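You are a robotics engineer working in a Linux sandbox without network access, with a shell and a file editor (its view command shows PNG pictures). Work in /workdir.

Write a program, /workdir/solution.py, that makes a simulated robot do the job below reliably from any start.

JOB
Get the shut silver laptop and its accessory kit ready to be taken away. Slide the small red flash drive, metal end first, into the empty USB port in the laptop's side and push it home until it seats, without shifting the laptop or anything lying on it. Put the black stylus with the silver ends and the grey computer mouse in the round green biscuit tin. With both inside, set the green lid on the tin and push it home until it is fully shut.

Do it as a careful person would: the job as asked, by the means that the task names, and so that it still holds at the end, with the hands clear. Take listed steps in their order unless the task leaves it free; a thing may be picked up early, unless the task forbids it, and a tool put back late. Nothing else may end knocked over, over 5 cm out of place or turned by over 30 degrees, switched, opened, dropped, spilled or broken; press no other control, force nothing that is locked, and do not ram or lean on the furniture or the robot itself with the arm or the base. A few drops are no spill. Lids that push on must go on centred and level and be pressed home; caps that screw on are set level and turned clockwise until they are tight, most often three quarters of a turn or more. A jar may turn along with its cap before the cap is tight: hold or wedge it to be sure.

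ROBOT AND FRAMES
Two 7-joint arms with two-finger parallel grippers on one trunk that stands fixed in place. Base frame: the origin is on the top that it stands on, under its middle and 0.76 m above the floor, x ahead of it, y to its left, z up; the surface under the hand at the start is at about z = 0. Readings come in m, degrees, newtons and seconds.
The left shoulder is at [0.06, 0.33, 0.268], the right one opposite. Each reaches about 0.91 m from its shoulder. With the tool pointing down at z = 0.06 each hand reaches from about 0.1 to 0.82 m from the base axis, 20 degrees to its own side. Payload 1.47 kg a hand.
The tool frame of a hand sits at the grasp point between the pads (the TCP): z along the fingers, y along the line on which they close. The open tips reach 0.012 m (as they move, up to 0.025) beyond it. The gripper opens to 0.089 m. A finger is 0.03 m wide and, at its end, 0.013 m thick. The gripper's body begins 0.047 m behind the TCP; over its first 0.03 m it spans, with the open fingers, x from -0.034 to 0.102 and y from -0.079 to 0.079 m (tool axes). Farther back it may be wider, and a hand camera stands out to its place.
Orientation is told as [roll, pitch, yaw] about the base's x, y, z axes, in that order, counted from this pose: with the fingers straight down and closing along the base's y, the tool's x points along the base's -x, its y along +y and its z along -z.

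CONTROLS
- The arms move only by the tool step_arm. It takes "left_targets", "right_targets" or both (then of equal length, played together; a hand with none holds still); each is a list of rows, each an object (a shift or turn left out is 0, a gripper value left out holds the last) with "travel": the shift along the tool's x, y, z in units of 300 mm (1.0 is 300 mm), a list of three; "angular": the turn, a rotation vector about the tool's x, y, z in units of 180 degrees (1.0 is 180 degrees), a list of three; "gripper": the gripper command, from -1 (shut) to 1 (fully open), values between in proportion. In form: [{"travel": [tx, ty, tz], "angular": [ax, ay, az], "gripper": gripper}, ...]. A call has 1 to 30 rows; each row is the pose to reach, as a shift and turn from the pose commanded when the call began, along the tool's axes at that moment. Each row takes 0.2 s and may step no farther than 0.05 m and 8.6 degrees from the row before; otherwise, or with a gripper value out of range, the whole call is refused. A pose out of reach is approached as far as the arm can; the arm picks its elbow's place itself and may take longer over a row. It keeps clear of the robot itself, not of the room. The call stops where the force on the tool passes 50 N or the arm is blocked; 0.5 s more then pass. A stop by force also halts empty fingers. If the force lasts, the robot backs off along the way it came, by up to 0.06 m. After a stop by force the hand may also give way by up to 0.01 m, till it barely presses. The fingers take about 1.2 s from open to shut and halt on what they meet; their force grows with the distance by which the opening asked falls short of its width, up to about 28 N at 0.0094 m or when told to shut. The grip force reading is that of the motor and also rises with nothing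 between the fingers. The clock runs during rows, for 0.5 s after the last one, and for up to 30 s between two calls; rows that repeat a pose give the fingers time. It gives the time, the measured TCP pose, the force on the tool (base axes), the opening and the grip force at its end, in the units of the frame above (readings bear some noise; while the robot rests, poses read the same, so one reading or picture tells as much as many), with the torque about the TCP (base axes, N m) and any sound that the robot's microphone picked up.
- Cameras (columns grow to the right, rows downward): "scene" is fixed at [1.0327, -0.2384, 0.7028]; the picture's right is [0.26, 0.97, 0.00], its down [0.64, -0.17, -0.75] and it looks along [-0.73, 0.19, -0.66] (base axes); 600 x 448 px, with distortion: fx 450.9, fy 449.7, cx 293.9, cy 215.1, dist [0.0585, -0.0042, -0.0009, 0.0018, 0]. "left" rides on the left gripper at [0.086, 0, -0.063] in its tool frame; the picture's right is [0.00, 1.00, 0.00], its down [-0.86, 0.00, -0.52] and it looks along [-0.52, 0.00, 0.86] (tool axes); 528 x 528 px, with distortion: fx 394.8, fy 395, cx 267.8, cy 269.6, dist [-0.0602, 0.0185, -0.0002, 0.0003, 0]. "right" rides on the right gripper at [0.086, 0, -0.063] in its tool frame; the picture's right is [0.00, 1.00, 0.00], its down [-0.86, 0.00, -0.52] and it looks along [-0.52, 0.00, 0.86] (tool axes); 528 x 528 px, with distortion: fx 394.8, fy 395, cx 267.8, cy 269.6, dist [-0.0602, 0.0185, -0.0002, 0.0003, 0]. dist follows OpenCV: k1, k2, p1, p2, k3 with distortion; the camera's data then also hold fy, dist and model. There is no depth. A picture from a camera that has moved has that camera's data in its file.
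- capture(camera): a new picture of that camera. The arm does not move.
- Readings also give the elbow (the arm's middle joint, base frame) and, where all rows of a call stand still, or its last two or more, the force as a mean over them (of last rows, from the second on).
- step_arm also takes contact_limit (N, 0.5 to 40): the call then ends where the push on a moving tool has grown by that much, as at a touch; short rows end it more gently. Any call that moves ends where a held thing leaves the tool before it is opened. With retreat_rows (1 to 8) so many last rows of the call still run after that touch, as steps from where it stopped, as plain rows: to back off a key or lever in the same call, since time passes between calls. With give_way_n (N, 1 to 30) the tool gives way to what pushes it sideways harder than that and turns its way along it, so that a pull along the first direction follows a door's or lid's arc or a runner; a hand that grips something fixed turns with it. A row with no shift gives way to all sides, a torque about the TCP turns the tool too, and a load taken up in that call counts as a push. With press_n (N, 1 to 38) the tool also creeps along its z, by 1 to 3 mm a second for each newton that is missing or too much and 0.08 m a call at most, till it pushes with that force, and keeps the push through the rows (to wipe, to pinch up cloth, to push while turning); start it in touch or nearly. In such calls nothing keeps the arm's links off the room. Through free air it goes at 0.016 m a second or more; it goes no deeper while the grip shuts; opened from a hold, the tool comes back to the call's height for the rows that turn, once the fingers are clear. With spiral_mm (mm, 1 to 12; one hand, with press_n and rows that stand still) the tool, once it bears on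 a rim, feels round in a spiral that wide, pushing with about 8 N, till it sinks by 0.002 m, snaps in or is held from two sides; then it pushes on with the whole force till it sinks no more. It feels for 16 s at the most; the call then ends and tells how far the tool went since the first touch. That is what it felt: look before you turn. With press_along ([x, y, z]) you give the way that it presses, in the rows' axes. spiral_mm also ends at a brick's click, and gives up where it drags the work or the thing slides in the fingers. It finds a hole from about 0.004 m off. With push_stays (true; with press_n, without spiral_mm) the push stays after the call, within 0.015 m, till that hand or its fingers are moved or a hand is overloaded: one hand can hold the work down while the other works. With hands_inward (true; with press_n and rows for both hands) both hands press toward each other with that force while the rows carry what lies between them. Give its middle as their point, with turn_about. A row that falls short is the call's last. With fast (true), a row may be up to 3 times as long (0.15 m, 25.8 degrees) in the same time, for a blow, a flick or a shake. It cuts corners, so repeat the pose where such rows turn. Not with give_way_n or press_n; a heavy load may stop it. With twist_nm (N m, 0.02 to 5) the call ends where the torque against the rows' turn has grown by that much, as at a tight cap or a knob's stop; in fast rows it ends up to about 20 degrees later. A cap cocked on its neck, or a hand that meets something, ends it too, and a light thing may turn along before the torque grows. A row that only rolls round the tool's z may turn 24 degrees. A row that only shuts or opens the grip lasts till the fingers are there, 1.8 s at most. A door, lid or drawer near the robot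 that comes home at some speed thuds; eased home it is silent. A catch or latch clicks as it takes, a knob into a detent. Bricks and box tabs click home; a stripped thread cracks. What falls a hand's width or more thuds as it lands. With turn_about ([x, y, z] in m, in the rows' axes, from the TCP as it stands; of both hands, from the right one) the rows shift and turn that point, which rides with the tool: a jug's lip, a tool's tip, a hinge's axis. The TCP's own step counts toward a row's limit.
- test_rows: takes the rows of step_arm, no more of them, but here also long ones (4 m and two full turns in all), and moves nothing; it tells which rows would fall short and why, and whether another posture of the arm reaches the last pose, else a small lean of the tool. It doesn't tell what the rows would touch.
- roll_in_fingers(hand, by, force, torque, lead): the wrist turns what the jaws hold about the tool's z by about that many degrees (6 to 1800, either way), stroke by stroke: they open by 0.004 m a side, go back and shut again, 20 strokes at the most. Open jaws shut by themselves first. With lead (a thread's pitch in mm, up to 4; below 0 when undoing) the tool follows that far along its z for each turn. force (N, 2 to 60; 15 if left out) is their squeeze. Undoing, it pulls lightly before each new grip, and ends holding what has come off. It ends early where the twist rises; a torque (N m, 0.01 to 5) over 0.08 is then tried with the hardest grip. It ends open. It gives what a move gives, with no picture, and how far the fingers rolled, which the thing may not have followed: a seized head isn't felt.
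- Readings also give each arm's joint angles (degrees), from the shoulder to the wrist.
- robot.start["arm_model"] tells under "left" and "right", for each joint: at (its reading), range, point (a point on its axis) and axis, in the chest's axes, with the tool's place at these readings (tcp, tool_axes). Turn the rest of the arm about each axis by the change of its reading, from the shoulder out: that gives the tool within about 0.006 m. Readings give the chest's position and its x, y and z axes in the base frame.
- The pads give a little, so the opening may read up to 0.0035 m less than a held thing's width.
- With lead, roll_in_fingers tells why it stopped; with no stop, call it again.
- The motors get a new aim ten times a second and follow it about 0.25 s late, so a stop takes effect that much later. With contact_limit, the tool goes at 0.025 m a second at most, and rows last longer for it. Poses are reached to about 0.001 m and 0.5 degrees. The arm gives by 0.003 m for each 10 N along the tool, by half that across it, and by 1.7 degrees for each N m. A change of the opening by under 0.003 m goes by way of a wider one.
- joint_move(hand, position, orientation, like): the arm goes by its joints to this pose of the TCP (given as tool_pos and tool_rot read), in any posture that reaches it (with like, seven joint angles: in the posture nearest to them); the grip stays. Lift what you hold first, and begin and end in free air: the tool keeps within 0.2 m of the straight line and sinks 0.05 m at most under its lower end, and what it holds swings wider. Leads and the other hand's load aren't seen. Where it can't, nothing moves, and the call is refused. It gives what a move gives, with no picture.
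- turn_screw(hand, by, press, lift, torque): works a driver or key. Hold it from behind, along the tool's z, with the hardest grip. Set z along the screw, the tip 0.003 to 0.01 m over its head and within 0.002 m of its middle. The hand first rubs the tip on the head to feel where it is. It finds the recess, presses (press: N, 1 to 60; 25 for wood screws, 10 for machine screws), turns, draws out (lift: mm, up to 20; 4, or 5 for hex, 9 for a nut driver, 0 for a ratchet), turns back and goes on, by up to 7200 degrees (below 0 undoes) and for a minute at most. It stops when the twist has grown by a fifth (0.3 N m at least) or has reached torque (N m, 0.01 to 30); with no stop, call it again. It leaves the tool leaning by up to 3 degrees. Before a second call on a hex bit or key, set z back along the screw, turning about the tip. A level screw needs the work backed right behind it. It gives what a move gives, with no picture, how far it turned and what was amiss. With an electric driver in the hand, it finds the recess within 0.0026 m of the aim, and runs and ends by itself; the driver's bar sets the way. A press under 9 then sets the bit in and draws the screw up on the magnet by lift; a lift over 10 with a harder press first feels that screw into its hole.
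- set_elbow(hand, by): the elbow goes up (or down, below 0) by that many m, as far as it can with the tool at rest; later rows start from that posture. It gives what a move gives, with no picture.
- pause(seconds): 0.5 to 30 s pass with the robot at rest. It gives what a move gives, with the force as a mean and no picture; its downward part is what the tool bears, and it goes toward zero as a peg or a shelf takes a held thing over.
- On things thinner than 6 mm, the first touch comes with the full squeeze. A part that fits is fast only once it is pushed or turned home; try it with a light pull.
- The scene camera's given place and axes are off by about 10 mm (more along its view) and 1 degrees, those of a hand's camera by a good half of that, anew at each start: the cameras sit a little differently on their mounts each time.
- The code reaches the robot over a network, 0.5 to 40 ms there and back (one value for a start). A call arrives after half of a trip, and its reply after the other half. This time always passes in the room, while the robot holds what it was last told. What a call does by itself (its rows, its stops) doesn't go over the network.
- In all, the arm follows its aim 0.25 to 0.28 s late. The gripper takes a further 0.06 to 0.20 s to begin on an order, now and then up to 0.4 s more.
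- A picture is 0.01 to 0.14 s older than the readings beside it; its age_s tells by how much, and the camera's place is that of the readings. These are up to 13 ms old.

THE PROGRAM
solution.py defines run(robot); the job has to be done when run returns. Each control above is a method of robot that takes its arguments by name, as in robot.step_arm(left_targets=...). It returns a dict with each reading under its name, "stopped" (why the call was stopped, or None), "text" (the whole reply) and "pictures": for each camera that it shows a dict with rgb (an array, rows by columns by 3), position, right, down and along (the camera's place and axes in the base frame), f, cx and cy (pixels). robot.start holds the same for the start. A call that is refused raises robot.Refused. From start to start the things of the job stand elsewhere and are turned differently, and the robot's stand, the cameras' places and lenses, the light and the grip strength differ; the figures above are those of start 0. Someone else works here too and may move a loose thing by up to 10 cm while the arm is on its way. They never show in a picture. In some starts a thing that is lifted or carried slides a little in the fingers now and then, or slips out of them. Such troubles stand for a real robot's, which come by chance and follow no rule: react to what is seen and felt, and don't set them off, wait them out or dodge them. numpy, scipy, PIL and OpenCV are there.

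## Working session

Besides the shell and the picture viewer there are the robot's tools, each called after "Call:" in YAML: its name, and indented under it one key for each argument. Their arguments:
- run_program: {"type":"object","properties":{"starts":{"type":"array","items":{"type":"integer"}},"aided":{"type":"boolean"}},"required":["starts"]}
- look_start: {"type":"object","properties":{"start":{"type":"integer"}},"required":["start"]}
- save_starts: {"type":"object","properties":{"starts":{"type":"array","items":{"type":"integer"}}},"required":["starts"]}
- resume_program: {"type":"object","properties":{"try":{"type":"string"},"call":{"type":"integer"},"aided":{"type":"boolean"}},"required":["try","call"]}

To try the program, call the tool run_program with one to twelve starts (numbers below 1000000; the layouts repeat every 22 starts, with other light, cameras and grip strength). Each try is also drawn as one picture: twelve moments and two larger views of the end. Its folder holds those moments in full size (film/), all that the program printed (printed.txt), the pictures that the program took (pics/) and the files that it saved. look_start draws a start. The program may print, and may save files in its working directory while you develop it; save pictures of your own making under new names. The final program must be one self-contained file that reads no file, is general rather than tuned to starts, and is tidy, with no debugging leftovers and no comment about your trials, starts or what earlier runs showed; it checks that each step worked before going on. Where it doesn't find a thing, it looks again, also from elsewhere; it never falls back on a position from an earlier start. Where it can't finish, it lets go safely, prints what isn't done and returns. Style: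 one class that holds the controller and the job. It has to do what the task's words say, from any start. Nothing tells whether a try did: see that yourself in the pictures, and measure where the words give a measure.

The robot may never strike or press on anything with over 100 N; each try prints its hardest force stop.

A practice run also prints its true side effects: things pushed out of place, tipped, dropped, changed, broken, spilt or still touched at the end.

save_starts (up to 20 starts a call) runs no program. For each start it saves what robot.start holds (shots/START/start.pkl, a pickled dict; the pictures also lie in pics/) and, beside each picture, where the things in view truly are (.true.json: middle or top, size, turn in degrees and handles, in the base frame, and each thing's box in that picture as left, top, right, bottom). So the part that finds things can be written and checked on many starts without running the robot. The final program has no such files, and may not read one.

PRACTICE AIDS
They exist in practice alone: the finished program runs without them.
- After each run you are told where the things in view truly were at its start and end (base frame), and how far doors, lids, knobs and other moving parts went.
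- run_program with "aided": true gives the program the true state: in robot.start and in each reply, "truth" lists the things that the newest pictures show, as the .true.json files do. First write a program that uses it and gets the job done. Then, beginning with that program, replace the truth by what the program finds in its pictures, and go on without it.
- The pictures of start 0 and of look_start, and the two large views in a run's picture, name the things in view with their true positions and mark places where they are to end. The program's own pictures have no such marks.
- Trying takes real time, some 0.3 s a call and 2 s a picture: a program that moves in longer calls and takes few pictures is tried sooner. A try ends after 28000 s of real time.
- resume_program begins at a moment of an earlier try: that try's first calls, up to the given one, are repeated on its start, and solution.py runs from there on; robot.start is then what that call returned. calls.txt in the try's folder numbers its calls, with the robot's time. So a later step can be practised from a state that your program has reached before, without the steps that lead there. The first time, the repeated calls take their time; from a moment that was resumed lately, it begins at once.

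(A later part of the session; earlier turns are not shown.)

```bash
cd /workdir && cp dev/final_060.py solution.py; for d in runs/065_*; do echo $d $(wc -l < $d/res.txt); grep -e OUT -e end $d/res.txt | cut -c1-130; awk '$5=="held" && ($10>3 || $6-$8>1)' $d/res.txt; done
```

```text
runs/065_start1138 8
0 -0.012 12 1 OUT 60.7 9 56.3 z 0.164 flew 0.005 0 stopped in row 8 (right hand): the held thing left the tool; the comma
5 -0.012 12 1 OUT 59.6 11 58.8 z 0.166 flew 0.050 0 stopped in row 13 (right hand): the held thing left the tool; the comm
7 -0.012 12 0 OUT 60.4 27 55.4 z 0.164 flew 0.043 83 None
end 8 {'name': 'computer mouse', 'centre': [0.35, -0.234, 0.03], 'size': [0.063, 0.112, 0.038], 'yaw': 142.0, 'tilt': 83, 'foot_to
3 0.018 12 1 held 62.8 12 62.4 left 9.2
runs/065_start1160 42
runs/065_start1182 7
0 0.016 35 1 OUT 63.4 9 59.5 z 0.165 flew 0.028 14 stopped in row 8 (right hand): the held thing left the tool; the comma
4 0.016 35 1 OUT 63.1 12 58.5 z 0.166 flew 0.002 14 stopped in row 8 (right hand): the held thing left the tool; the comma
5 -0.012 12 1 OUT 59.9 9 56.2 z 0.165 flew 0.104 164 stopped in row 8 (right hand): the held thing left the tool; the comma
end 6 {'name': 'computer mouse', 'centre': [0.365, -0.101, 0.018], 'size': [0.063, 0.112, 0.038], 'yaw': -82.0, 'tilt': 164, 'foot
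runs/065_start1204 19
2 0.018 12 0 OUT 62.5 27 0.3 z 0.164 flew 0.052 0 stopped in row 13 (right hand): the held thing left the tool; the comm
8 0.018 12 1 OUT 62.9 14 59.2 z 0.165 flew 0.010 0 stopped in row 9 (right hand): the held thing left the tool; the comma
9 0.0 35 0 OUT 62.1 28 0.1 z 0.165 flew 0.036 14 stopped in row 10 (right hand): the held thing left the tool; the comm
17 -0.012 12 0 OUT 59.8 27 0.0 z 0.164 flew 0.163 175 stopped in row 12 (right hand): the held thing left the tool; the comm
end 18 {'name': 'computer mouse', 'centre': [0.234, -0.21, 0.018], 'size': [0.063, 0.112, 0.038], 'yaw': 99.0, 'tilt': 175, 'foot_
4 0.016 35 1 held 63.6 12 62.4 left 2.9
runs/065_start1226 28
8 0.016 35 1 OUT 63.1 12 59.4 z 0.160 flew 0.012 14 stopped in row 7 (right hand): the held thing left the tool; the comma
13 0.018 12 0 OUT 62.8 27 0.0 z 0.163 flew 0.025 0 stopped in row 9 (right hand): the held thing left the tool; the comma
18 0.018 12 0 OUT 63.3 28 0.1 z 0.163 flew 0.097 0 stopped in row 13 (right hand): the held thing left the tool; the comm
20 0.0 35 0 OUT 62.6 27 0.1 z 0.166 flew 0.016 0 stopped in row 8 (right hand): the held thing left the tool; the comma
28 0.018 12 1 OUT 62.8 14 58.6 z 0.166 flew 0.127 164 stopped in row 11 (right hand): the held thing left the tool; the comm
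end 29 {'name': 'computer mouse', 'centre': [0.305, -0.275, 0.018], 'size': [0.063, 0.112, 0.038], 'yaw': 105.0, 'tilt': 164, 'foo
17 -0.012 12 1 held 59.7 11 58.4 left 0.6
26 -0.012 12 0 held 60.1 28 60.1 left 32.4
runs/065_start1248 2
0 0.016 35 1 OUT 63.2 13 60.2 z 0.164 flew 0.072 175 stopped in row 9 (right hand): the held thing left the tool; the comma
end 1 {'name': 'computer mouse', 'centre': [0.332, -0.24, 0.018], 'size': [0.063, 0.112, 0.038], 'yaw': -82.0, 'tilt': 175, 'foot_
```

```bash
cd /workdir; ls dev | head -150 | tr '\n' ' '; wc -l dev/a_head.py dev/b_see.py dev/c_move.py dev/d_job.py dev/z_dev.py; cat dev/a_head.py; cat dev/final.sh dev/mk.sh dev/mkx.sh
```

```text
a_head.py b_see.py base.py c_move.py cal1.py cal2.py cal3.py col.py col2.py col3.py core.py d_job.py e1.py e10.py e11.py e12.py e13.py e14.py e15.py e16.py e17.py e18.py e19.py e2.py e20.py e21.py e22.py e23.py e24.py e25.py e26.py e27.py e28.py e3.py e30.py e4.py e5.py e6.py e7.py e8.py e9.py final.sh final_053.py final_056.py final_060.py lg.sh lg2.sh lg3.sh m.png m2.png margins.pkl mk.sh mkx.sh mont.py off.py old port1.py s_1135.png s_1138.png s_1139.png s_1142.png s_1148.png s_1155.png s_1167.png s_1173.png scenes0.png scenes1.png scenes2.png scenes3.png sheet.py t1.py t2.py t3.py t4.py t5.py t6.py t7.py t8.py truth.py vw.py x1.py x2.py x3.py x4.py x40.py x41.py x42.py x43.py x5.py x6.py x7.py x8.py z_dev.py   151 dev/a_head.py
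  279 dev/b_see.py
  248 dev/c_move.py
  444 dev/d_job.py
   18 dev/z_dev.py
 1140 total
"""Plugs the flash drive into the laptop, packs stylus and mouse into the tin and shuts the tin.

A pose of a hand is [x, y, z, yaw, pitch, roll] in m and degrees; at yaw 0 the fingers point down with the
camera behind them on the robot's side, and a positive pitch raises the camera. The place of a thing on the
desk is [x, y, yaw of its long axis].
"""
from collections import namedtuple
from contextlib import suppress
from itertools import combinations, product

import cv2
import numpy as np
from scipy import ndimage
from scipy.optimize import differential_evolution, least_squares
from scipy.spatial.transform import Rotation

HANDS = ("left", "right")
OTHER = {"left": "right", "right": "left"}
SIDE = {"left": 1, "right": -1}
DOWN = np.diag([-1.0, 1.0, -1.0])
UP = np.array([0.0, 0.0, 1.0])
OPEN = 0.0888

# Heights of the TCP for moves by the joints, for carrying, and for the look before going down.
CRUISE, CARRY, LOW = 0.27, 0.165, 0.145

PORT_HEIGHT = 0.0093
PLUG_LENGTH = 0.012
TIN_FLOOR = 0.004
LID_TOP = 0.017
LID_RISE = 0.071
COLUMN_RADIUS = 0.095
POST_RADIUS = 0.075

# A thing's outline (half length, half width, corner radius, heights of its lower and upper edge), the tones that
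# fill it, that must not surround it and that end at its edge, the cell size of the search and the score it needs.
Shape = namedtuple("Shape", "length width corner low high fill surround edge cell sure")
SHAPES = {
    "tin": Shape(0.0978, 0.0978, 0.0978, 0.0845, 0.0845, "grey", "grey", "grey", 0.004, 0.15),
    "lid": Shape(0.0995, 0.0995, 0.0995, 0.0055, 0.0155, "green", "green", "green", 0.004, 0.2),
    "laptop": Shape(0.1625, 0.1135, 0.01, 0.007, 0.014, "neutral", "any", "neutral", 0.005, 0.2),
    "mouse": Shape(0.056, 0.0315, 0.03, 0.01, 0.02, "grey", "any", "grey", 0.005, 0.4),
    "stylus": Shape(0.061, 0.0047, 0.002, 0.0045, 0.0045, "black", "any", "neutral", 0.002, 0.36),
    "drive": Shape(0.020, 0.0075, 0.001, 0.001, 0.007, "red", "any", "red", 0.002, 0.36),
}
THINGS = tuple(SHAPES)
SHAPES["plugged drive"] = SHAPES["drive"]._replace(low=0.0068, high=0.0128)
SHAPES["shut lid"] = SHAPES["lid"]._replace(low=0.0055 + LID_RISE, high=0.0155 + LID_RISE)

# How a thing is taken: opening on the way down, opening when held and how much that may differ (the stylus has a
# clip), height of the lowest fingertip corner, and the shifts along it, turns from its axis, pitches and rolls of
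# the hand that will do, the preferred one first.
Hold = namedtuple("Hold", "opening width spread height shifts turns pitches rolls")
HOLDS = {
    "drive": Hold(0.032, 0.015, 0.0028, -0.001, [-0.013], [0], [0], [0]),
    "stylus": Hold(0.026, 0.0095, 0.005, 0.0, [0, 0.018, -0.018, 0.034, -0.034], [0, 180], [12, 0, 25, -15, 38],
                   [0, 7, -7]),
    "mouse": Hold(0.084, 0.062, 0.0085, 0.0025, [0, 0.012, -0.012], [0, 180, 15, -15, 165, 195], [12, 0, 25, -12, 35],
                  [0, 10, -10]),
    "lid": Hold(0.046, 0.021, 0.0035, 0.019, [0], range(0, 360, 30), [0, -12, 12, -24], [0]),
}

# What is being carried: by which hand, its name, and the pose at which it was taken.
Load = namedtuple("Load", "hand name taken")


class Job:
    def __init__(self, robot):
        self.robot = robot
        self.state = robot.start
        self.shoulder = {h: np.array(robot.start["arm_model"][h]["point"][0][:2]) for h in HANDS}
        self.mount = {h: np.zeros(6) for h in HANDS}
        self.wood = {}
        self.views = []
        self.places = {}
        self.load = None
        self.snapped = False
        self.tin_drawn = False
        self.packed = np.zeros((0, 3))

    # ---------------------------------------------------------------- geometry

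    @staticmethod
    def wrap(angle, period=360.0):
        return (angle + period / 2) % period - period / 2

    @staticmethod
    def axes(pose):
        """The tool's axes in the base frame, as columns."""
        return DOWN @ Rotation.from_euler("ZYX", np.asarray(pose[3:]) * [-1, 1, 1], degrees=True).as_matrix()

    @staticmethod
    def posed(position, axes):
        """The pose that has these tool axes."""
        return np.r_[position, Rotation.from_matrix(DOWN @ axes).as_euler("ZYX", degrees=True) * [-1, 1, 1]]

    @staticmethod
    def flat(yaw):
        """Level axes that are turned by yaw, as rows."""
        return Rotation.from_euler("z", -yaw, degrees=True).as_matrix()

    def spot(self, place, local):
        """Base coordinates of points that are given along, across and above a place."""
        return np.asarray(local) @ self.flat(place[2]) + [place[0], place[1], 0.0]

    @staticmethod
    def outside(shape, along, across):
        """Signed distance from a shape's outline."""
        a = np.abs(along) - shape.length + shape.corner
        b = np.abs(across) - shape.width + shape.corner
        return np.hypot(np.maximum(a, 0), np.maximum(b, 0)) + np.minimum(np.maximum(a, b), 0) - shape.corner

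    @staticmethod
    def outline(shape, count=160):
        """Evenly spaced points on a shape's outline, and their outward normals."""
        angle = np.radians(np.arange(361.0) + 0.01)
        normal = np.column_stack([np.cos(angle), np.sin(angle)])
        ring = np.sign(normal) * [shape.length - shape.corner, shape.width - shape.corner] + shape.corner * normal
        run = np.r_[0, np.cumsum(np.linalg.norm(np.diff(ring, axis=0), axis=1))]
        at = np.linspace(0, run[-1], count, endpoint=False)
        angle = np.interp(at, run, angle)
        return (np.column_stack([np.interp(at, run, ring[:, 0]), np.interp(at, run, ring[:, 1]), 0 * at]),
                np.column_stack([np.cos(angle), np.sin(angle), 0 * at]))

    @staticmethod
    def tip(width):
        """How far the fingertips reach beyond the TCP at an opening."""
        return np.sqrt(0.055 ** 2 - (width / 2 - 0.009) ** 2) - 0.0296

    def gripper(self, width):
        """The hand at an opening as boxes in the tool frame, the four of the fingers first."""
        pad, tip = width / 2, self.tip(width)
        boxes = []
        for side in (1, -1):
            boxes.append([(-0.015, 0.015), (side * pad, side * (pad + 0.013)), (tip - 0.035, tip)])
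            boxes.append([(-0.017, 0.017), (side * pad, side * (pad + 0.032)), (-0.047, tip - 0.035)])
        span = max(0.055, pad + 0.0345)
        return boxes + [[(-0.034, 0.034), (-span, span), (-0.077, -0.047)],
                        [(0.034, 0.102), (-0.023, 0.023), (-0.095, -0.047)],
                        [(-0.06, 0.04), (-0.06, 0.06), (-0.15, -0.077)]]

    def hull(self, width, margin=0.0):
        """Points through the hand at an opening, in the tool frame."""
        spans = ([np.linspace(min(s) - margin, max(s) + margin, int(np.ptp(s) / 0.02) + 2) for s in box]
                 for box in self.gripper(width))
        return np.concatenate([list(product(*span)) for span in spans])

    @staticmethod
    def tin_gap(points):
        """How far points that are counted from the tin's foot lie outside its wall and above its rim."""
        return np.linalg.norm(points[..., :2], axis=-1) - SHAPES["tin"].length, points[..., 2] - SHAPES["tin"].high
# builds the program without the development lines
cd /workdir/dev
cat a_head.py b_see.py c_move.py d_job.py | grep -v -e '^ *self\.log(' -e '# DEV$' > ../solution.py
printf '\n\ndef run(robot):\n    Job(robot).run()\n' >> ../solution.py
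python3 -m py_compile ../solution.py && ! grep -n -e 'log' -e DEV -e 'notes' -e 'why' ../solution.py
cd /workdir/dev; cat a_head.py b_see.py c_move.py d_job.py z_dev.py > ../solution.py; python3 -m py_compile ../solution.py
# mkx.sh experiment.py : solution = class + experiment
cd /workdir/dev; cat a_head.py b_see.py c_move.py d_job.py > ../solution.py
cat >> ../solution.py <<'F'

    def log(self, *a):
        np.set_printoptions(precision=4, suppress=True, linewidth=200)
        print(f"[{self.state['time']:.0f}]", *a, file=self.logfile, flush=True)


def resume(robot, run):
    import pickle, types
    d = pickle.load(open(f'/workdir/runs/{run}/all.pkl', 'rb'))
    j = Job(types.SimpleNamespace(start=d['start']))
    j.robot, j.state = robot, robot.start
    j.mount, j.wood, j.places = d['mount'], d['wood'], d['places']
    j.logfile = open('log.txt', 'w')
    return j


def keep(j):
    import pickle
    pickle.dump(dict(views=[{k: v for k, v in w.items() if k != 'mask'} for w in j.kept], mount=j.mount, wood=j.wood, places=j.places,
                     start={'arm_model': {h: {'point': [np.r_[j.shoulder[h], 0]]} for h in HANDS}}), open('all.pkl', 'wb'))

F
cat $1 >> ../solution.py; python3 -m py_compile ../solution.py
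```

```bash
cd /workdir; cat dev/c_move.py
```

```text
    # ---------------------------------------------------------------- moving

    def pose(self, hand):
        turn = Rotation.from_euler("xyz", self.state[hand + "_tool_rot"], degrees=True).as_matrix()
        return self.posed(self.state[hand + "_tool_pos"], turn @ DOWN)

    def width(self, hand):
        return self.state[hand + "_grip_width"]

    @staticmethod
    def raised(pose, height):
        return np.r_[pose[:2], height, pose[3:]]

    def polar(self, hand, point):
        """Distance and bearing of a point from a hand's shoulder."""
        dx, dy = point[:2] - self.shoulder[hand]
        return np.hypot(dx, dy), np.degrees(np.arctan2(dy, dx))

    def twist(self, hand, pose):
        """The roll of the wrist at a pose when the elbow is straight up."""
        return self.wrap(self.polar(hand, pose)[1] - pose[3] + 180.0)

    def stretch(self, hand, point):
        """How awkward a point is for an arm: too near to its shoulder, too far from it, or beside the other arm."""
        radius, clearance = self.polar(hand, point)[0], self.polar(OTHER[hand], point)[0]
        return abs(radius - 0.42) + max(20 * (0.23 - radius), 12 * (radius - 0.63), 12 * (0.245 - clearance), 0)

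    def strain(self, hand, pose):
        """How far a pose is from those that the arm reaches with ease."""
        twist = abs(self.twist(hand, pose))
        return self.stretch(hand, pose[:3] - 0.25 * self.axes(pose)[:, 2]) + twist / 900 + max(twist - 160, 0) / 30

    def intrusion(self, points):
        """How deep points lie in the room that is kept free round the arms' columns and the post between them."""
        uprights = [(column, COLUMN_RADIUS + 0.01) for column in self.shoulder.values()] + [(np.zeros(2), POST_RADIUS)]
        return max(max(radius - np.linalg.norm(points[:, :2] - axis, axis=1).min(), 0) for axis, radius in uprights)

    def divide(self, start, path, step, turn):
        poses = []
        for end in path:
            gap = end - start
            count = int(np.ceil(max(np.linalg.norm(gap[:3]) / step, np.linalg.norm(gap[3:]) / turn, 1)))
            poses += [start + gap * (k + 1) / count for k in range(count)]
            start = end
        return poses

    def rows(self, hand, poses):
        here = self.pose(hand)
        axes, turn, rows = self.axes(here), np.zeros(3), []
        for pose in poses:
            short = Rotation.from_matrix(axes.T @ self.axes(pose)).as_rotvec() / np.pi
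            long = short * (1 - 2 / max(np.linalg.norm(short), 1e-9))
            turn = long if np.linalg.norm(long - turn) < np.linalg.norm(short - turn) else short
            rows.append({"travel": ((pose[:3] - here[:3]) @ axes / 0.3).tolist(), "angular": turn.tolist()})
        return rows

    def step(self, hand, rows, **options):
        self.state = self.robot.step_arm(**{hand + "_targets": rows}, **options)
        self.snapped |= "snap" in str(self.state.get("heard"))

    def nearest(self, hand, pose):
        """The same pose, with its yaw counted the short way from the hand's."""
        yaw = self.pose(hand)[3]
        return np.r_[pose[:3], yaw + self.wrap(pose[3] - yaw), pose[4:]]

    def reaches(self, hand, path, any_posture=False):
        poses = path if any_posture else self.divide(self.pose(hand), path, 0.2, 45.0)
        try:
            text = self.robot.test_rows(**{hand + "_targets": self.rows(hand, poses)})["text"]
        except self.robot.Refused:
            return False
        return "every row is in reach" in text or (any_posture and "another posture of the arm reaches" in text)

    def follow(self, hand, path, step=0.03, **options):
        """Moves along a path; False if the hand was stopped or fell short."""
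        poses = self.divide(self.pose(hand), path, step, 7.0)
        while poses:
            lead_in = self.divide(self.pose(hand), [self.nearest(hand, poses[0])], 0.045, 8.0)
            self.step(hand, self.rows(hand, lead_in + poses[1:24]), **options)
            poses = poses[24:]
            if self.state["stopped"] or "out of reach" in self.state["text"]:
                self.log('  stop', hand, self.pose(hand), str(self.state["stopped"])[:90], self.state.get('heard'))
                return False
        return True

    def move(self, hand, pose, step=0.03, **options):
        return self.follow(hand, [self.nearest(hand, pose)], step, **options)

    def rise(self, hand):
        """Lifts a hand straight up, and then toward its shoulder if the arm is too short for that."""
        if self.pose(hand)[2] < CRUISE - 0.005 and not self.move(hand, self.raised(self.pose(hand), CRUISE)):
            pose = self.raised(self.pose(hand), CRUISE)
            radius = self.polar(hand, pose)[0]
            if not self.state["stopped"] and radius > 0.55:
                pose[:2] += (self.shoulder[hand] - pose[:2]) * 0.1 / radius
            self.move(hand, pose)

    def grip(self, hand, width):
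        if width == 0 or abs(self.width(hand) - width) > 0.003:
            self.step(hand, [{"gripper": float(np.clip(2 * width / OPEN - 1, -1, 1))}] * 3)

    def aloof(self, hand, pose):
        """A pose drawn back from the other arm's shoulder, which a move by the joints might graze."""
        lack = max(0.3 - self.polar(OTHER[hand], pose)[0], 0)
        return pose + 0.7 * lack * np.array([1, SIDE[hand], 0, 0, 0, 0])

    def swing(self, hand, pose):
        """Goes by the joints, high over the desk, to the plainest posture for a pose."""
        self.rise(hand)
        start, end, side = self.aloof(hand, self.pose(hand)), self.aloof(hand, pose), SIDE[hand]
        if not np.allclose(start, self.pose(hand)):
            self.move(hand, start)
        like = [-side * self.polar(hand, end)[1], -10.0, 0.0, 110.0, 0.0, 80.0, -side * self.twist(hand, end)]
        turn = Rotation.from_matrix(self.axes(end) @ DOWN).as_euler("xyz", degrees=True)
        try:
            self.state = self.robot.joint_move(hand=hand, position=end[:3].tolist(), orientation=turn.tolist(),
                                               like=[float(angle) for angle in like])
        except self.robot.Refused:
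            self.log('  swing refused', hand, pose)
            return False
        if self.state["stopped"]: self.log('SWING STOPPED blocked', hand, pose, self.pose(hand))  # DEV
        if self.state["stopped"] or np.allclose(end, pose):
            return not self.state["stopped"]
        return self.reaches(hand, [self.nearest(hand, pose)]) and self.move(hand, pose)

    def park(self, hand):
        """Turns an arm out to its own side, where it is in nobody's way."""
        (x, y), side = self.shoulder[hand], SIDE[hand]
        rest = np.array([x + 0.06, y + side * 0.44, 0.34, -side * 95.0, 0, 0])
        if np.linalg.norm(self.pose(hand)[:3] - rest[:3]) > 0.02 and not self.swing(hand, rest):
            self.swing(hand, np.array([x + 0.36, y, 0.34, 180.0, 0, 0]))
            self.swing(hand, rest)

    def hover(self, hand, pose):
        """Brings a hand to a high pose with the other one out of the way."""
        self.park(OTHER[hand])
        if self.swing(hand, pose):
            return True
        x, y = self.shoulder[hand]
        return (self.reaches(hand, [pose], any_posture=True)
                and self.swing(hand, np.array([x + 0.36, y, 0.34, 180.0, 0, 0])) and self.swing(hand, pose))

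    def ways(self, hand, goal, height):
        """Paths to over a goal at a height, round the arm's own foot, one for each way that the wrist can turn."""
        start = self.raised(self.pose(hand), height)
        (near, bearing), (far, heading) = self.polar(hand, start), self.polar(hand, goal)
        sweep = self.wrap(heading - bearing)
        joint = -SIDE[hand] * self.state[hand + "_joint angles"][6]
        twist = joint + self.wrap(self.twist(hand, start) - joint) + sweep
        turns = [self.wrap(goal[3] - start[3]) + full for full in (0, -360, 360)]
        for turn in sorted((t for t in turns if abs(twist - t) < 215), key=lambda t: abs(twist - t) + 0.15 * abs(t)):
            end = np.r_[goal[:2], height, start[3] + turn, goal[4:]]
            shares = np.linspace(0, 1, int(abs(sweep) // 15) + 2)
            way = start + shares[:, None] * (end - start)
            angles = np.radians(bearing + shares * sweep)
            way[:, :2] = self.shoulder[hand] + ((near + shares * (far - near)) * [np.cos(angles), np.sin(angles)]).T
            yield list(way)

    def carry(self, hand, goals, height=CARRY):
        """Carries what is held to over the first goal that the hand can then go down to, and returns that goal."""
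        for goal in goals:
            for way in self.ways(hand, goal, height):
                if self.reaches(hand, way + [self.raised(way[-1], goal[2])]):
                    return goal if self.follow(hand, way) else None
        for goal in goals:
            if (self.reaches(hand, [goal], any_posture=True) and self.hover(hand, self.raised(goal, CRUISE))
                    and self.reaches(hand, [self.nearest(hand, goal)])):
                return goal if self.move(hand, self.raised(goal, height)) else None
        return None

    def lower(self, hand, goal, force=3.0):
        """Goes down to a pose, slowly at the end, or till a touch repeats; tells how far above the pose it ended."""
        left = self.pose(hand)[2] - goal[2]
        for _ in range(4):
            if left < 0.012 or self.move(hand, self.raised(goal, goal[2] + 0.008), contact_limit=force):
                self.move(hand, goal, 0.0015, contact_limit=force)
            before, left = left, self.pose(hand)[2] - goal[2]
            if left < 0.004 or before - left < 0.003:
                break
        return left

    def line_up(self, hand, pose, way):
        """Goes gently to a pose, and again while the hand ends off the line that runs through it along a way."""
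        for _ in range(5):
            free = self.move(hand, pose, 0.003, contact_limit=3.0)
            self.log(' line up', (self.pose(hand) - pose)[:3] * 1000, free)
            if not free or np.linalg.norm(np.cross((self.pose(hand) - pose)[:3], way)) < 0.0008:
                return

    def press(self, hand, way, force, **options):
        """Pushes along a way in the base frame till the hand goes no farther."""
        self.step(hand, [{}] * 8, press_n=force, press_along=(way @ self.axes(self.pose(hand))).tolist(), **options)
        self.log(' pressed', self.pose(hand), self.state.get("heard"), str(self.state["stopped"])[30:80], [v for k, v in self.state.items() if 'went' in k or k == hand + '_mean force'])

    # ---------------------------------------------------------------- looking

    def look(self, hand):
        self.state = self.robot.pause(seconds=0.5)
        picture = self.robot.capture(camera=hand)["pictures"][hand]
        self.views.append(dict(picture, hand=hand, pose=self.pose(hand), width=self.width(hand)))
        self.kept = getattr(self, 'kept', []) + self.views[-1:]  # DEV
        return self.views[-1]

    def survey(self):
        """Looks over the desk with both hands from places all round; these views replace all earlier ones."""
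        stations = [(0.40, 0.25, 0.30, 85, 10, 0), (0.33, 0.13, 0.34, 180, 0, 0), (0.60, 0.12, 0.34, 170, 20, 0),
                    (0.42, 0.26, 0.27, 180, 10, 18), (0.42, 0.24, 0.27, 265, 0, -15), (0.60, 0.42, 0.36, 190, 20, 0),
                    (0.38, 0.52, 0.34, 180, 5, 0)]
        self.views = []
        for hand in sorted(HANDS, key=lambda h: -abs(self.pose(h)[1])):
            side = SIDE[hand]
            if self.width(hand) < OPEN - 0.005:
                self.rise(hand)
                self.grip(hand, OPEN)
            for x, y, z, yaw, pitch, roll in stations:
                if self.hover(hand, np.array([x, side * y, z, -side * yaw, pitch, side * roll])):
                    self.look(hand)
        return self.views[:]

    def vantages(self, place):
        """Hands and poses from which a camera looks steeply down on a place, the easiest first."""
        options = []
        for hand, twist, pitch in product(HANDS, range(-120, 121, 40), (24, 12, 0)):
            pose = np.array([0, 0, 0.3, self.polar(hand, place)[1] + 180.0 - twist, pitch, 0])
            lens, ray = np.array([[0.086, 0, -0.063], [-0.42, 0, 0.91]]) @ self.axes(pose).T
            pose[:2] = place[:2] - (lens - ray * (pose[2] + lens[2]) / ray[2])[:2]
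            options.append((self.strain(hand, pose) - pitch / 100, hand, pose))
        return [option[1:] for option in sorted(options, key=lambda option: option[0])]

    def inspect(self, name):
        """Looks for a thing from above its last place, and then once more from another side."""
        tried = []
        for hand, pose in self.vantages(self.places[name])[:12]:
            if len(tried) < 2 and all(abs(self.wrap(pose[3] - yaw)) > 60 for yaw in tried) and self.hover(hand, pose):
                self.grip(hand, OPEN)
                if self.locate(name, [self.look(hand)], self.places[name]):
                    return True
                tried.append(pose[3])
        return False

    def find(self, name):
        """Finds a thing afresh, where it last was or else anywhere on the desk, and returns the views that did."""
        if name in self.places and self.inspect(name):
            return self.views[-1:]
        if self.locate(name, self.survey()):
            return self.views[:]
        raise RuntimeError(f"the {name} was not found")
```

```bash
cd /workdir; cat dev/d_job.py
```

```text
    # ---------------------------------------------------------------- taking things

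    def crowding(self, name, poses, width):
        """For each pose, how much of the hand lies where no view has shown the bare desk behind it."""
        place, hull = self.places[name], self.hull(width, 0.003)
        points = np.array([pose[:3] + hull @ self.axes(pose).T for pose in poses])
        points[..., 2] = np.maximum(points[..., 2], 0.003)
        along, across, height = np.moveaxis((points - [*place[:2], 0]) @ self.flat(place[2]).T, -1, 0)
        free = (height > 0.18) | (self.outside(SHAPES[name], along, across) < 0.004 + 0.3 * height)
        for view in self.views:
            free |= self.tone(view, points, "wood") > 0.9
        return np.sum(~free * np.interp(height, (0.02, 0.06, 0.12), (3.0, 1.0, 0.1)), axis=1)

    def grasp(self, name, style):
        """The pose that takes a thing, at its present place, in a style of (shift, turn, pitch, roll)."""
        hold, place = HOLDS[name], self.places[name]
        shift, turn, pitch, roll = style
        pose = np.array([0, 0, 0, (0 if name == "lid" else place[2]) + turn, pitch, roll], float)
        sines = np.abs(np.sin(np.radians([pitch, roll])))
        height = hold.height + sines @ [0.015, hold.width / 2 + 0.013]
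        inset = 0.01 if name in ("mouse", "lid") else 0.0
        axis = self.axes(pose)[:, 2]
        pose[:3] = self.spot(place, [shift, 0, height]) - axis * self.tip(hold.width) + axis * [1, 1, 0] * inset
        return pose

    def room(self, pose, width):
        """How far the hand at a pose and an opening stays from the tin."""
        points = pose[:3] + self.hull(width) @ self.axes(pose).T
        return np.maximum(*self.tin_gap(points - [*self.places["tin"][:2], 0])).min()

    def grasps(self, name, bound, failed):
        """Hands and styles for taking a thing to where it is bound, the best first and unlike those that failed."""
        hold = HOLDS[name]
        styles = list(product(hold.shifts, hold.turns, hold.pitches, hold.rolls))
        poses = [self.grasp(name, style) for style in styles]
        hull, options = self.hull(hold.opening), []
        for style, pose, crowding in zip(styles, poses, self.crowding(name, poses, hold.opening)):
            points, room = pose[:3] + hull @ self.axes(pose).T, self.room(pose, hold.opening)
            shift, turn, pitch, roll = style
            cost = (crowding / 12 + 500 * max(0.006 - room, 0) + 40 * self.intrusion(points)
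                    + 15 * abs(shift) + abs(self.wrap(turn, 30 if name == "lid" else 180)) / 15
                    + abs(pitch - hold.pitches[0]) / 40 + abs(roll) / 12
                    + sum(0.3 * (turn == other[1]) * (1 + (style == other)) for other in failed))
            options += [(cost + self.strain(hand, pose) + self.stretch(hand, bound), hand, style) for hand in HANDS]
            self.why = {**getattr(self, 'why', {}), style: (round(cost, 2), round(crowding, 1), round(room, 3), round(self.intrusion(points), 3))}  # DEV
        return [option[1:] for option in sorted(options)]

    def poise(self, hand, pose, width):
        """Hovers over a pose with the fingers at an opening; False if the hand cannot go down to it."""
        self.park(OTHER[hand])
        self.rise(hand)
        self.grip(hand, width)
        return (self.reaches(hand, [pose], any_posture=True) and self.hover(hand, self.raised(pose, CRUISE))
                and self.reaches(hand, [self.nearest(hand, pose)]))

    def approach(self, name, grasps):
        """Hovers over the first grasp that its hand can go down to, and returns that hand and the grasp's style."""
        for hand, style in grasps[:150]:
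            if self.poise(hand, self.grasp(name, style), HOLDS[name].opening):
                self.log('approach', name, hand, style, self.why[style], np.round(self.state[hand + "_joint angles"]))
                return hand, style
        raise RuntimeError(f"the {name} is out of reach")

    def stays(self, hand, name, style, slack, strictness):
        """Looks at a thing again; True if its grasp is still within some slack of where it was thought to be."""
        before = self.grasp(name, style)
        if not self.locate(name, [self.look(hand)], self.places[name], strictness):
            return False
        shift = self.grasp(name, style) - before
        self.log(' descend', name, 'shift', shift * [1000, 1000, 1000, 1, 1, 1])
        along, across, _ = self.flat(before[3]) @ shift[:3]
        return np.hypot(along * (0.5 if name == "stylus" else 1), across) < slack and abs(self.wrap(shift[3])) < 12

    def descend(self, hand, name, style, leeway):
        """Goes down to a grasp in two stages, with a look to aim by after the first and a check after the second.

        The lid by then fills the view and is left to be checked by the grip.
        """
        if not (self.move(hand, self.raised(self.grasp(name, style), LOW)) and self.stays(hand, name, style, 0.015, 1.0)
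                and self.lower(hand, self.grasp(name, style)) < leeway):
            return False
        place = self.places[name]
        if name != "lid" and not self.stays(hand, name, style, 0.2 * HOLDS[name].opening, 0.7):
            return False
        self.places[name] = place
        return True

    def holds(self, hand, name):
        return abs(self.width(hand) - HOLDS[name].width) < HOLDS[name].spread

    def take_up(self, hand, name):
        """Takes a gripped thing as the load, and draws it clear of the arms' columns, which widen above the desk."""
        taken = self.pose(hand)
        for column in self.shoulder.values():
            place = self.places[name]
            rim = self.spot(place, self.outline(SHAPES[name])[0])[:, :2]
            lack = COLUMN_RADIUS - np.linalg.norm(rim - column, axis=1).min()
            if lack > 0:
                shift = (place[:2] - column) * lack / np.linalg.norm(place[:2] - column)
                self.log('draw clear', shift)
                self.move(hand, self.raised(taken, taken[2] + 0.008))
                self.move(hand, taken + [*shift, 0.014, 0, 0, 0], contact_limit=5.0)
                self.places[name] = place + [*(self.pose(hand) - taken)[:2], 0]
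                taken = self.raised(self.pose(hand), taken[2])
        self.load = Load(hand, name, taken)

    def make_room(self, name):
        """Draws the tin under 4 cm away from a thing that lies against it, with the shut fingers hooked inside."""
        dx, dy = (self.places["tin"] - self.places[name])[:2]
        away = np.r_[self.places["tin"][:2], np.degrees(np.arctan2(dy, dx))]
        way = np.r_[self.flat(away[2])[0], 0, 0, 0]
        poses = [np.r_[self.spot(away, [0.06, 0, SHAPES["tin"].high]), away[2] + turn, 0, 0] for turn in (0, 180)]
        for hand, pose in sorted(product(HANDS, poses), key=lambda option: self.strain(*option)):
            if self.poise(hand, pose, 0.0):
                if self.lower(hand, pose) < 0.005:
                    self.tin_drawn = True
                    if not self.move(hand, pose + 0.056 * way, 0.004, contact_limit=5.0):
                        self.move(hand, pose + 0.056 * way, 0.004, contact_limit=5.0)
                    self.log('made room', self.pose(hand) - self.nearest(hand, pose), self.state[hand + '_ft_force'])
                    self.move(hand, self.pose(hand) - 0.01 * way)
                return self.rise(hand)

    def pick(self, name, bound):
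        """Finds a thing and grips it where it lies.

        Later tries take a new look at what stands round it, and allow for its lying on top of something flat.
        """
        failed = []
        for _ in range(7):
            if failed:
                self.survey()
                self.find("tin")
            self.find(name)
            hand, style = self.approach(name, self.grasps(name, bound, failed))
            if self.descend(hand, name, style, 0.003 + 0.004 * len(failed)):
                self.grip(hand, 0.0)
                self.log(' closed', name, self.width(hand), self.pose(hand))
                if self.holds(hand, name):
                    return self.take_up(hand, name)
                self.grip(hand, HOLDS[name].opening)
            failed.append(style)
            self.rise(hand)
            if not self.tin_drawn and self.room(self.grasp(name, style), HOLDS[name].opening) < 0:
                self.make_room(name)
        raise RuntimeError(f"the {name} could not be picked up")

    def let_go(self):
        """Opens the fingers a little, notes where the load is left and lifts the hand clear."""
        (hand, name, taken), self.load = self.load, None
        pose = self.pose(hand)
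        self.places[name] = np.r_[pose[:2], self.places[name][2] + pose[3] - taken[3]]
        self.grip(hand, self.width(hand) + 0.012)
        self.rise(hand)

    def set_down(self, here=False):
        """Sets the load down if it is still held, on the bare desk here or else where it was taken, and lets go."""
        hand, name, taken = self.load
        self.log('set down', name, self.holds(hand, name), self.width(hand))

        def landed():
            desk = self.raised(self.pose(hand), taken[2] - 0.001)
            return not self.holds(hand, name) or self.lower(hand, desk, 2.0) < 0.009

        if not (here and landed()) and self.holds(hand, name):
            self.log('carry back', self.pose(hand)[2] - taken[2] + 0.001)
            self.carry(hand, [taken])
            landed()
        self.let_go()

    # ---------------------------------------------------------------- the flash drive

    def scan_sides(self):
        """Looks along the laptop's sides for an empty port, the side nearer the drive first; None if there is none."""
        laptop = self.places["laptop"]
        sides = [np.r_[self.spot(laptop, [sign * SHAPES["laptop"].length, 0, 0])[:2], laptop[2] + 90 * (1 + sign)]
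                 for sign in (1, -1)]
        sides.sort(key=lambda side: np.linalg.norm(side[:2] - self.places["drive"][:2]))
        for side, shift in product(sides, (0.0, -0.06, 0.06)):
            pose = np.r_[self.spot(side, [-0.05, shift, 0.115]), side[2], -20.0, 0]
            for hand in sorted(HANDS, key=lambda h: self.strain(h, pose)):
                if self.hover(hand, self.raised(pose, CRUISE)) and self.reaches(hand, [self.nearest(hand, pose)]):
                    self.grip(hand, OPEN)
                    self.move(hand, self.raised(pose, CARRY))
                    self.move(hand, pose, contact_limit=3.0)
                    port = self.port_in(self.look(hand), side, SHAPES["laptop"].width - 0.01)
                    self.log('port', port)
                    if port is not None:
                        return port
                    break
        return None

    def find_port(self):
        """The place of the empty port, with a yaw that points into the laptop."""
        for _ in range(3):
            port = self.scan_sides()
            if port is not None:
                return port
            self.find("laptop")
        raise RuntimeError("no empty port was found")

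    def insert(self, port, slack):
        """Takes the drive to the port and pushes it home, unless it has slid by more than some slack on the way."""
        hand, name, taken = self.load
        shape = SHAPES[name]
        front = (self.spot(self.places[name], [shape.length, 0, shape.high]) - taken[:3]) @ self.axes(taken) * [1, 0, 1]
        first = self.drive_in_hand(self.look(hand), front)[0]

        def before(gap, aside=0.0):
            tcp = self.spot(port, [front[0] - PLUG_LENGTH - gap, -aside, taken[2] + PORT_HEIGHT - shape.high / 2])
            return np.r_[tcp, port[2], taken[4], 0]

        def depth():
            return (self.pose(hand) - before(0.0))[:3] @ inward

        wait, inward = before(0.016), self.flat(port[2])[0]
        near = np.linalg.norm(taken[:2] - wait[:2]) < 0.04 and abs(self.wrap(taken[3] - port[2])) < 20
        if not (self.carry(hand, [wait], wait[2] + 0.005 if near else CARRY) is not None
                and self.holds(hand, name) and self.lower(hand, wait) < 0.0025):
            return False
        view = self.look(hand)
        ahead, aside = self.drive_in_hand(view, front)
        self.log('at port: slide', first * 1000, (ahead - first) * 1000, 'aside', aside * 1000, self.pose(hand) - self.nearest(hand, wait))
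        if np.nan_to_num(abs(ahead - first), nan=0.0025) > slack:
            return False
        mouth = self.port_in(view, port, 0.005)
        port = port if mouth is None else mouth
        self.line_up(hand, before(0.0025, np.nan_to_num(aside)), inward)
        self.snapped = False
        self.press(hand, inward, 7.0, spiral_mm=4.0 if mouth is None else 3.0)
        self.log('depth', depth(), mouth)
        if not self.snapped and depth() > PLUG_LENGTH / 2:
            self.press(hand, inward, 10.0)
        if self.snapped and abs(depth() - PLUG_LENGTH) < 0.005:
            self.places["plugged drive"] = np.r_[self.spot(port, [-shape.length, 0, 0])[:2], port[2]]
            return True
        self.move(hand, np.r_[self.pose(hand)[:3] - inward * max(depth() + 0.016, 0), self.pose(hand)[3:]], 0.004)
        return False

    def plug_in(self):
        for _ in range(2):
            port = self.find_port()
            for slack in (0.001, 0.0015, 0.002, 0.003):
                self.pick("drive", self.spot(port, [-0.033, 0, 0]))
                if self.insert(port, slack):
                    return self.let_go()
                self.set_down(here=True)
            self.find("laptop")
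        raise RuntimeError("the drive would not seat in the port")

    # ---------------------------------------------------------------- the tin

    def clash(self, pose, body):
        """The cost of a pose over the tin's foot in room for the other thing: the stylus belongs at the wall."""
        points = (pose[:3] + body @ self.axes(pose).T) * [1, 1, 0]
        if self.load.name == "stylus":
            return -25 * np.linalg.norm(points, axis=1).min()
        along, across, _ = ((self.packed - points.mean(axis=0)) @ self.flat(pose[3]).T).T
        return 80 * (0.02 - self.outside(SHAPES["mouse"], along, across).min(initial=0.02))

    def berths(self, body, caution):
        """Poses that lay the load on the tin's floor, the best first; caution weighs the room left at the wall."""
        hand, name, taken = self.load
        hull = np.r_[body, self.hull(self.width(hand) + 0.012)]
        margins = np.where(np.arange(len(hull)) < len(body), 0.016, 0.012)
        rolls = (0, 12, -12) if name == "stylus" else {taken[5], 0}
        fits = []
        for pitch, roll in product({taken[4], np.clip(taken[4], 0, 13)}, rolls):
            points = hull @ self.axes([0, 0, 0, 0, pitch, roll]).T
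            for along, across in product(np.arange(-0.05, 0.051, 0.005), repeat=2):
                tcp = np.array([along, across, TIN_FLOOR - points[:, 2].min()])
                radial, above = self.tin_gap(tcp + points)
                cramp = caution * (margins - np.maximum(-radial, above)).max(initial=0)
                fits.append((cramp + abs(pitch - taken[4]) / 25 + abs(roll - taken[5]) / 100, tcp, pitch, roll))
        least = min(fit[0] for fit in fits)
        fits = [fit for fit in fits if fit[0] < least + 0.6]
        options = []
        for yaw in taken[3] + np.arange(0.0, 360.0, 15.0):
            poses = [(cost, np.r_[tcp @ self.flat(yaw), yaw, pitch, roll]) for cost, tcp, pitch, roll in fits]
            cost, goal = min(((cost + self.clash(pose, body), pose) for cost, pose in poses), key=lambda pair: pair[0])
            goal[:2] += self.places["tin"][:2]
            turn = abs(self.twist(hand, goal) - self.twist(hand, taken))
            options.append((cost + self.strain(hand, goal) + turn / 500, goal))
        self.log('berth', name, round(least, 2), min(options, key=lambda option: option[0]))
        return [option[1] for option in sorted(options, key=lambda option: option[0])]

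    def lay_in(self):
        """Carries the load to the tin, makes sure where the tin is, and lowers it; True once it is on the floor."""
        hand, name, taken = self.load
        body = (self.spot(self.places[name], self.outline(SHAPES[name], 24)[0]) - taken[:3]) @ self.axes(taken)
        for caution in (130, 400, 1200):
            tin = self.places["tin"]
            goal = self.carry(hand, self.berths(body, caution))
            if goal is None or not self.holds(hand, name):
                return False
            lookouts = (self.raised(goal, CARRY), np.r_[goal[:2], CRUISE, goal[3], min(goal[4], 0), goal[5]])
            if not any(self.move(hand, pose) and self.locate("tin", [self.look(hand)], tin) for pose in lookouts):
                return False
            if np.linalg.norm(self.places["tin"][:2] - tin[:2]) < 0.004:
                self.move(hand, self.raised(goal, LOW))
                if self.lower(hand, self.raised(goal, goal[2] - 0.001), 2.0) < 0.025:
                    self.log(' lowered', self.pose(hand)[2] - goal[2], self.width(hand))
                    return True
        return False

    def stow(self, name):
        for _ in range(5):
            self.pick(name, self.places["tin"])
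            if self.lay_in():
                self.let_go()
            else:
                self.set_down()
            if any(self.in_tin(name, view) for view in self.find("tin")):
                return
            over_tin = np.linalg.norm(self.places[name][:2] - self.places["tin"][:2]) < 0.08
            if over_tin and not self.locate(name, self.survey()):
                return
        raise RuntimeError(f"the {name} could not be put in the tin")

    def seat_lid(self):
        """Carries the lid to the tin, feels it over the rim and pushes it down by its knob; True once it is down."""
        hand, name, taken = self.load
        middle = ([*self.places[name][:2], 0] - taken[:3]) @ self.axes(taken) * [1, 0, 1]
        goals = [taken + [0, 0, 0, turn, 0, 0] for turn in range(-180, 180, 15)]
        for goal in goals:
            goal[:3] = [*self.places["tin"][:2], LID_RISE] - self.axes(goal) @ middle
        goals.sort(key=lambda goal: self.strain(hand, goal) + abs(goal[3] - taken[3]) / 300)
        self.snapped = False
        goal = self.carry(hand, goals, CARRY + 0.01)
        for spiral in (4.0, 6.0, 8.0, 10.0):
            if goal is None or not self.holds(hand, name):
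                return False
            self.move(hand, self.raised(goal, self.pose(hand)[2] + 0.008))
            on_rim = self.lower(hand, self.raised(goal, goal[2] + 0.006)) > 0.003
            self.log('lid lowered', self.pose(hand) - self.nearest(hand, goal), self.snapped)
            self.press(hand, -UP, 14.0, **({"spiral_mm": spiral} if on_rim else {}))
            self.log('lid pushed', self.pose(hand) - self.nearest(hand, goal), self.snapped)
            if self.snapped:
                return True
            if self.pose(hand)[2] < goal[2] + 0.005:
                goal[:2] = self.pose(hand)[:2]
        return self.pose(hand)[2] < goal[2] + 0.005

    def press_home(self, hand):
        """Presses the lid with the tips of the open fingers, whose height then tells whether it is fully shut."""
        self.grip(hand, HOLDS["lid"].opening)
        pose = self.pose(hand)
        home = self.raised(pose, LID_RISE + LID_TOP - (self.hull(self.width(hand)) @ self.axes(pose)[2]).min())
        if self.lower(hand, home) < 0.005:
            self.log('lid felt', self.pose(hand)[2] - home[2])
            self.press(hand, -UP, 16.0)
        self.log('lid pressed', self.pose(hand)[2] - home[2])
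        if self.pose(hand)[2] - home[2] < (0.003 if self.snapped else 0.001):
            return True
        self.move(hand, self.raised(self.pose(hand), self.pose(hand)[2] + 0.003))
        self.grip(hand, 0.0)
        return False

    def tilted_grasps(self, height, tilt):
        """Hands and poses for taking a lid that lies at a height and tilt, and each pose as it is for a level lid."""
        hold, foot, options = HOLDS["lid"], np.r_[self.places["lid"][:2], 0.0], []
        for turn, pitch in product(range(0, 360, 15), hold.pitches):
            level = self.grasp("lid", (0, turn, pitch, 0))
            pose = self.posed(foot + height * UP + tilt @ (level[:3] - foot), tilt @ self.axes(level))
            points = pose[:3] + self.hull(hold.opening) @ self.axes(pose).T
            cost = 40 * self.intrusion(points) + abs(pitch) / 40 + abs(pose[5]) / 12
            options += [(cost + self.strain(hand, pose), hand, pose, level) for hand in HANDS]
        return [option[1:] for option in sorted(options, key=lambda option: option[0])]

    def retake_lid(self, home):
        """Grips a lid that has fallen onto something, as if it had been taken at its home place on the desk.

        False if it lies flat on the desk or is not seen, which leaves it to be picked up in the usual way.
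        """
        for _ in range(3):
            height, tilt = self.fallen_lid(self.survey())
            if height is None or height < 0.005:
                return False
            for hand, pose, level in self.tilted_grasps(height, tilt)[:60]:
                if self.poise(hand, pose, HOLDS["lid"].opening):
                    self.log('retake', hand, pose, level, np.round(self.state[hand + "_joint angles"]))
                    self.move(hand, self.raised(pose, pose[2] + 0.06))
                    self.lower(hand, pose, 2.0)
                    self.grip(hand, 0.0)
                    self.log(' closed', self.width(hand), self.pose(hand) - self.nearest(hand, pose))
                    if self.holds(hand, "lid"):
                        level[:2] += (home - self.places["lid"])[:2]
                        self.places["lid"], self.load = home, Load(hand, "lid", level)
                        return True
                    self.grip(hand, HOLDS["lid"].opening)
                    break
        raise RuntimeError("the fallen lid could not be picked up")

    def shut_tin(self):
        self.pick("lid", self.places["tin"])
        for _ in range(6):
            hand, home = self.load.hand, self.places["lid"]
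            on_tin = np.linalg.norm(self.pose(hand)[:2] - self.places["tin"][:2]) < 0.02
            if (on_tin and self.press_home(hand)) or (self.seat_lid() and self.press_home(hand)):
                self.places["shut lid"] = self.places["tin"]
                return self.let_go()
            self.set_down()
            if not self.retake_lid(home):
                self.find("tin")
                self.pick("lid", self.places["tin"])
        raise RuntimeError("the lid would not shut")

    # ---------------------------------------------------------------- the job

    def prepare(self):
        views = self.survey()
        self.calibrate()
        for name in THINGS:
            if not self.locate(name, views):
                self.find(name)

    def review(self):
        """Looks from above at the lid and the drive, which must have stayed where they were put."""
        for name in ("shut lid", "plugged drive"):
            place = self.places[name]
            if not self.inspect(name) or np.linalg.norm(self.places[name][:2] - place[:2]) > 0.01:
                raise RuntimeError(f"the {name} is not seen in its place")
            self.log('review', name, (self.places[name] - place) * [1000, 1000, 1])

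    def run(self):
        steps = [("find the things", self.prepare),
                 ("plug in the flash drive", self.plug_in),
                 ("put the stylus in the tin", lambda: self.stow("stylus")),
                 ("put the mouse in the tin", lambda: self.stow("mouse")),
                 ("shut the tin", self.shut_tin),
                 ("confirm the result", self.review)]
        for number, (_, step) in enumerate(steps):
            try:
                step()
            except (RuntimeError, ValueError, self.robot.Refused) as trouble:
                self.log('TROUBLE', trouble)
                print(f"Stopped because {trouble}. Not done: {', '.join(what for what, _ in steps[number:])}.")
                with suppress(self.robot.Refused):
                    if self.load:
                        self.set_down()
                    for hand in HANDS:
                        self.rise(hand)
                return
        print("The drive is plugged in, and the tin is shut with the stylus and the mouse inside.")
```

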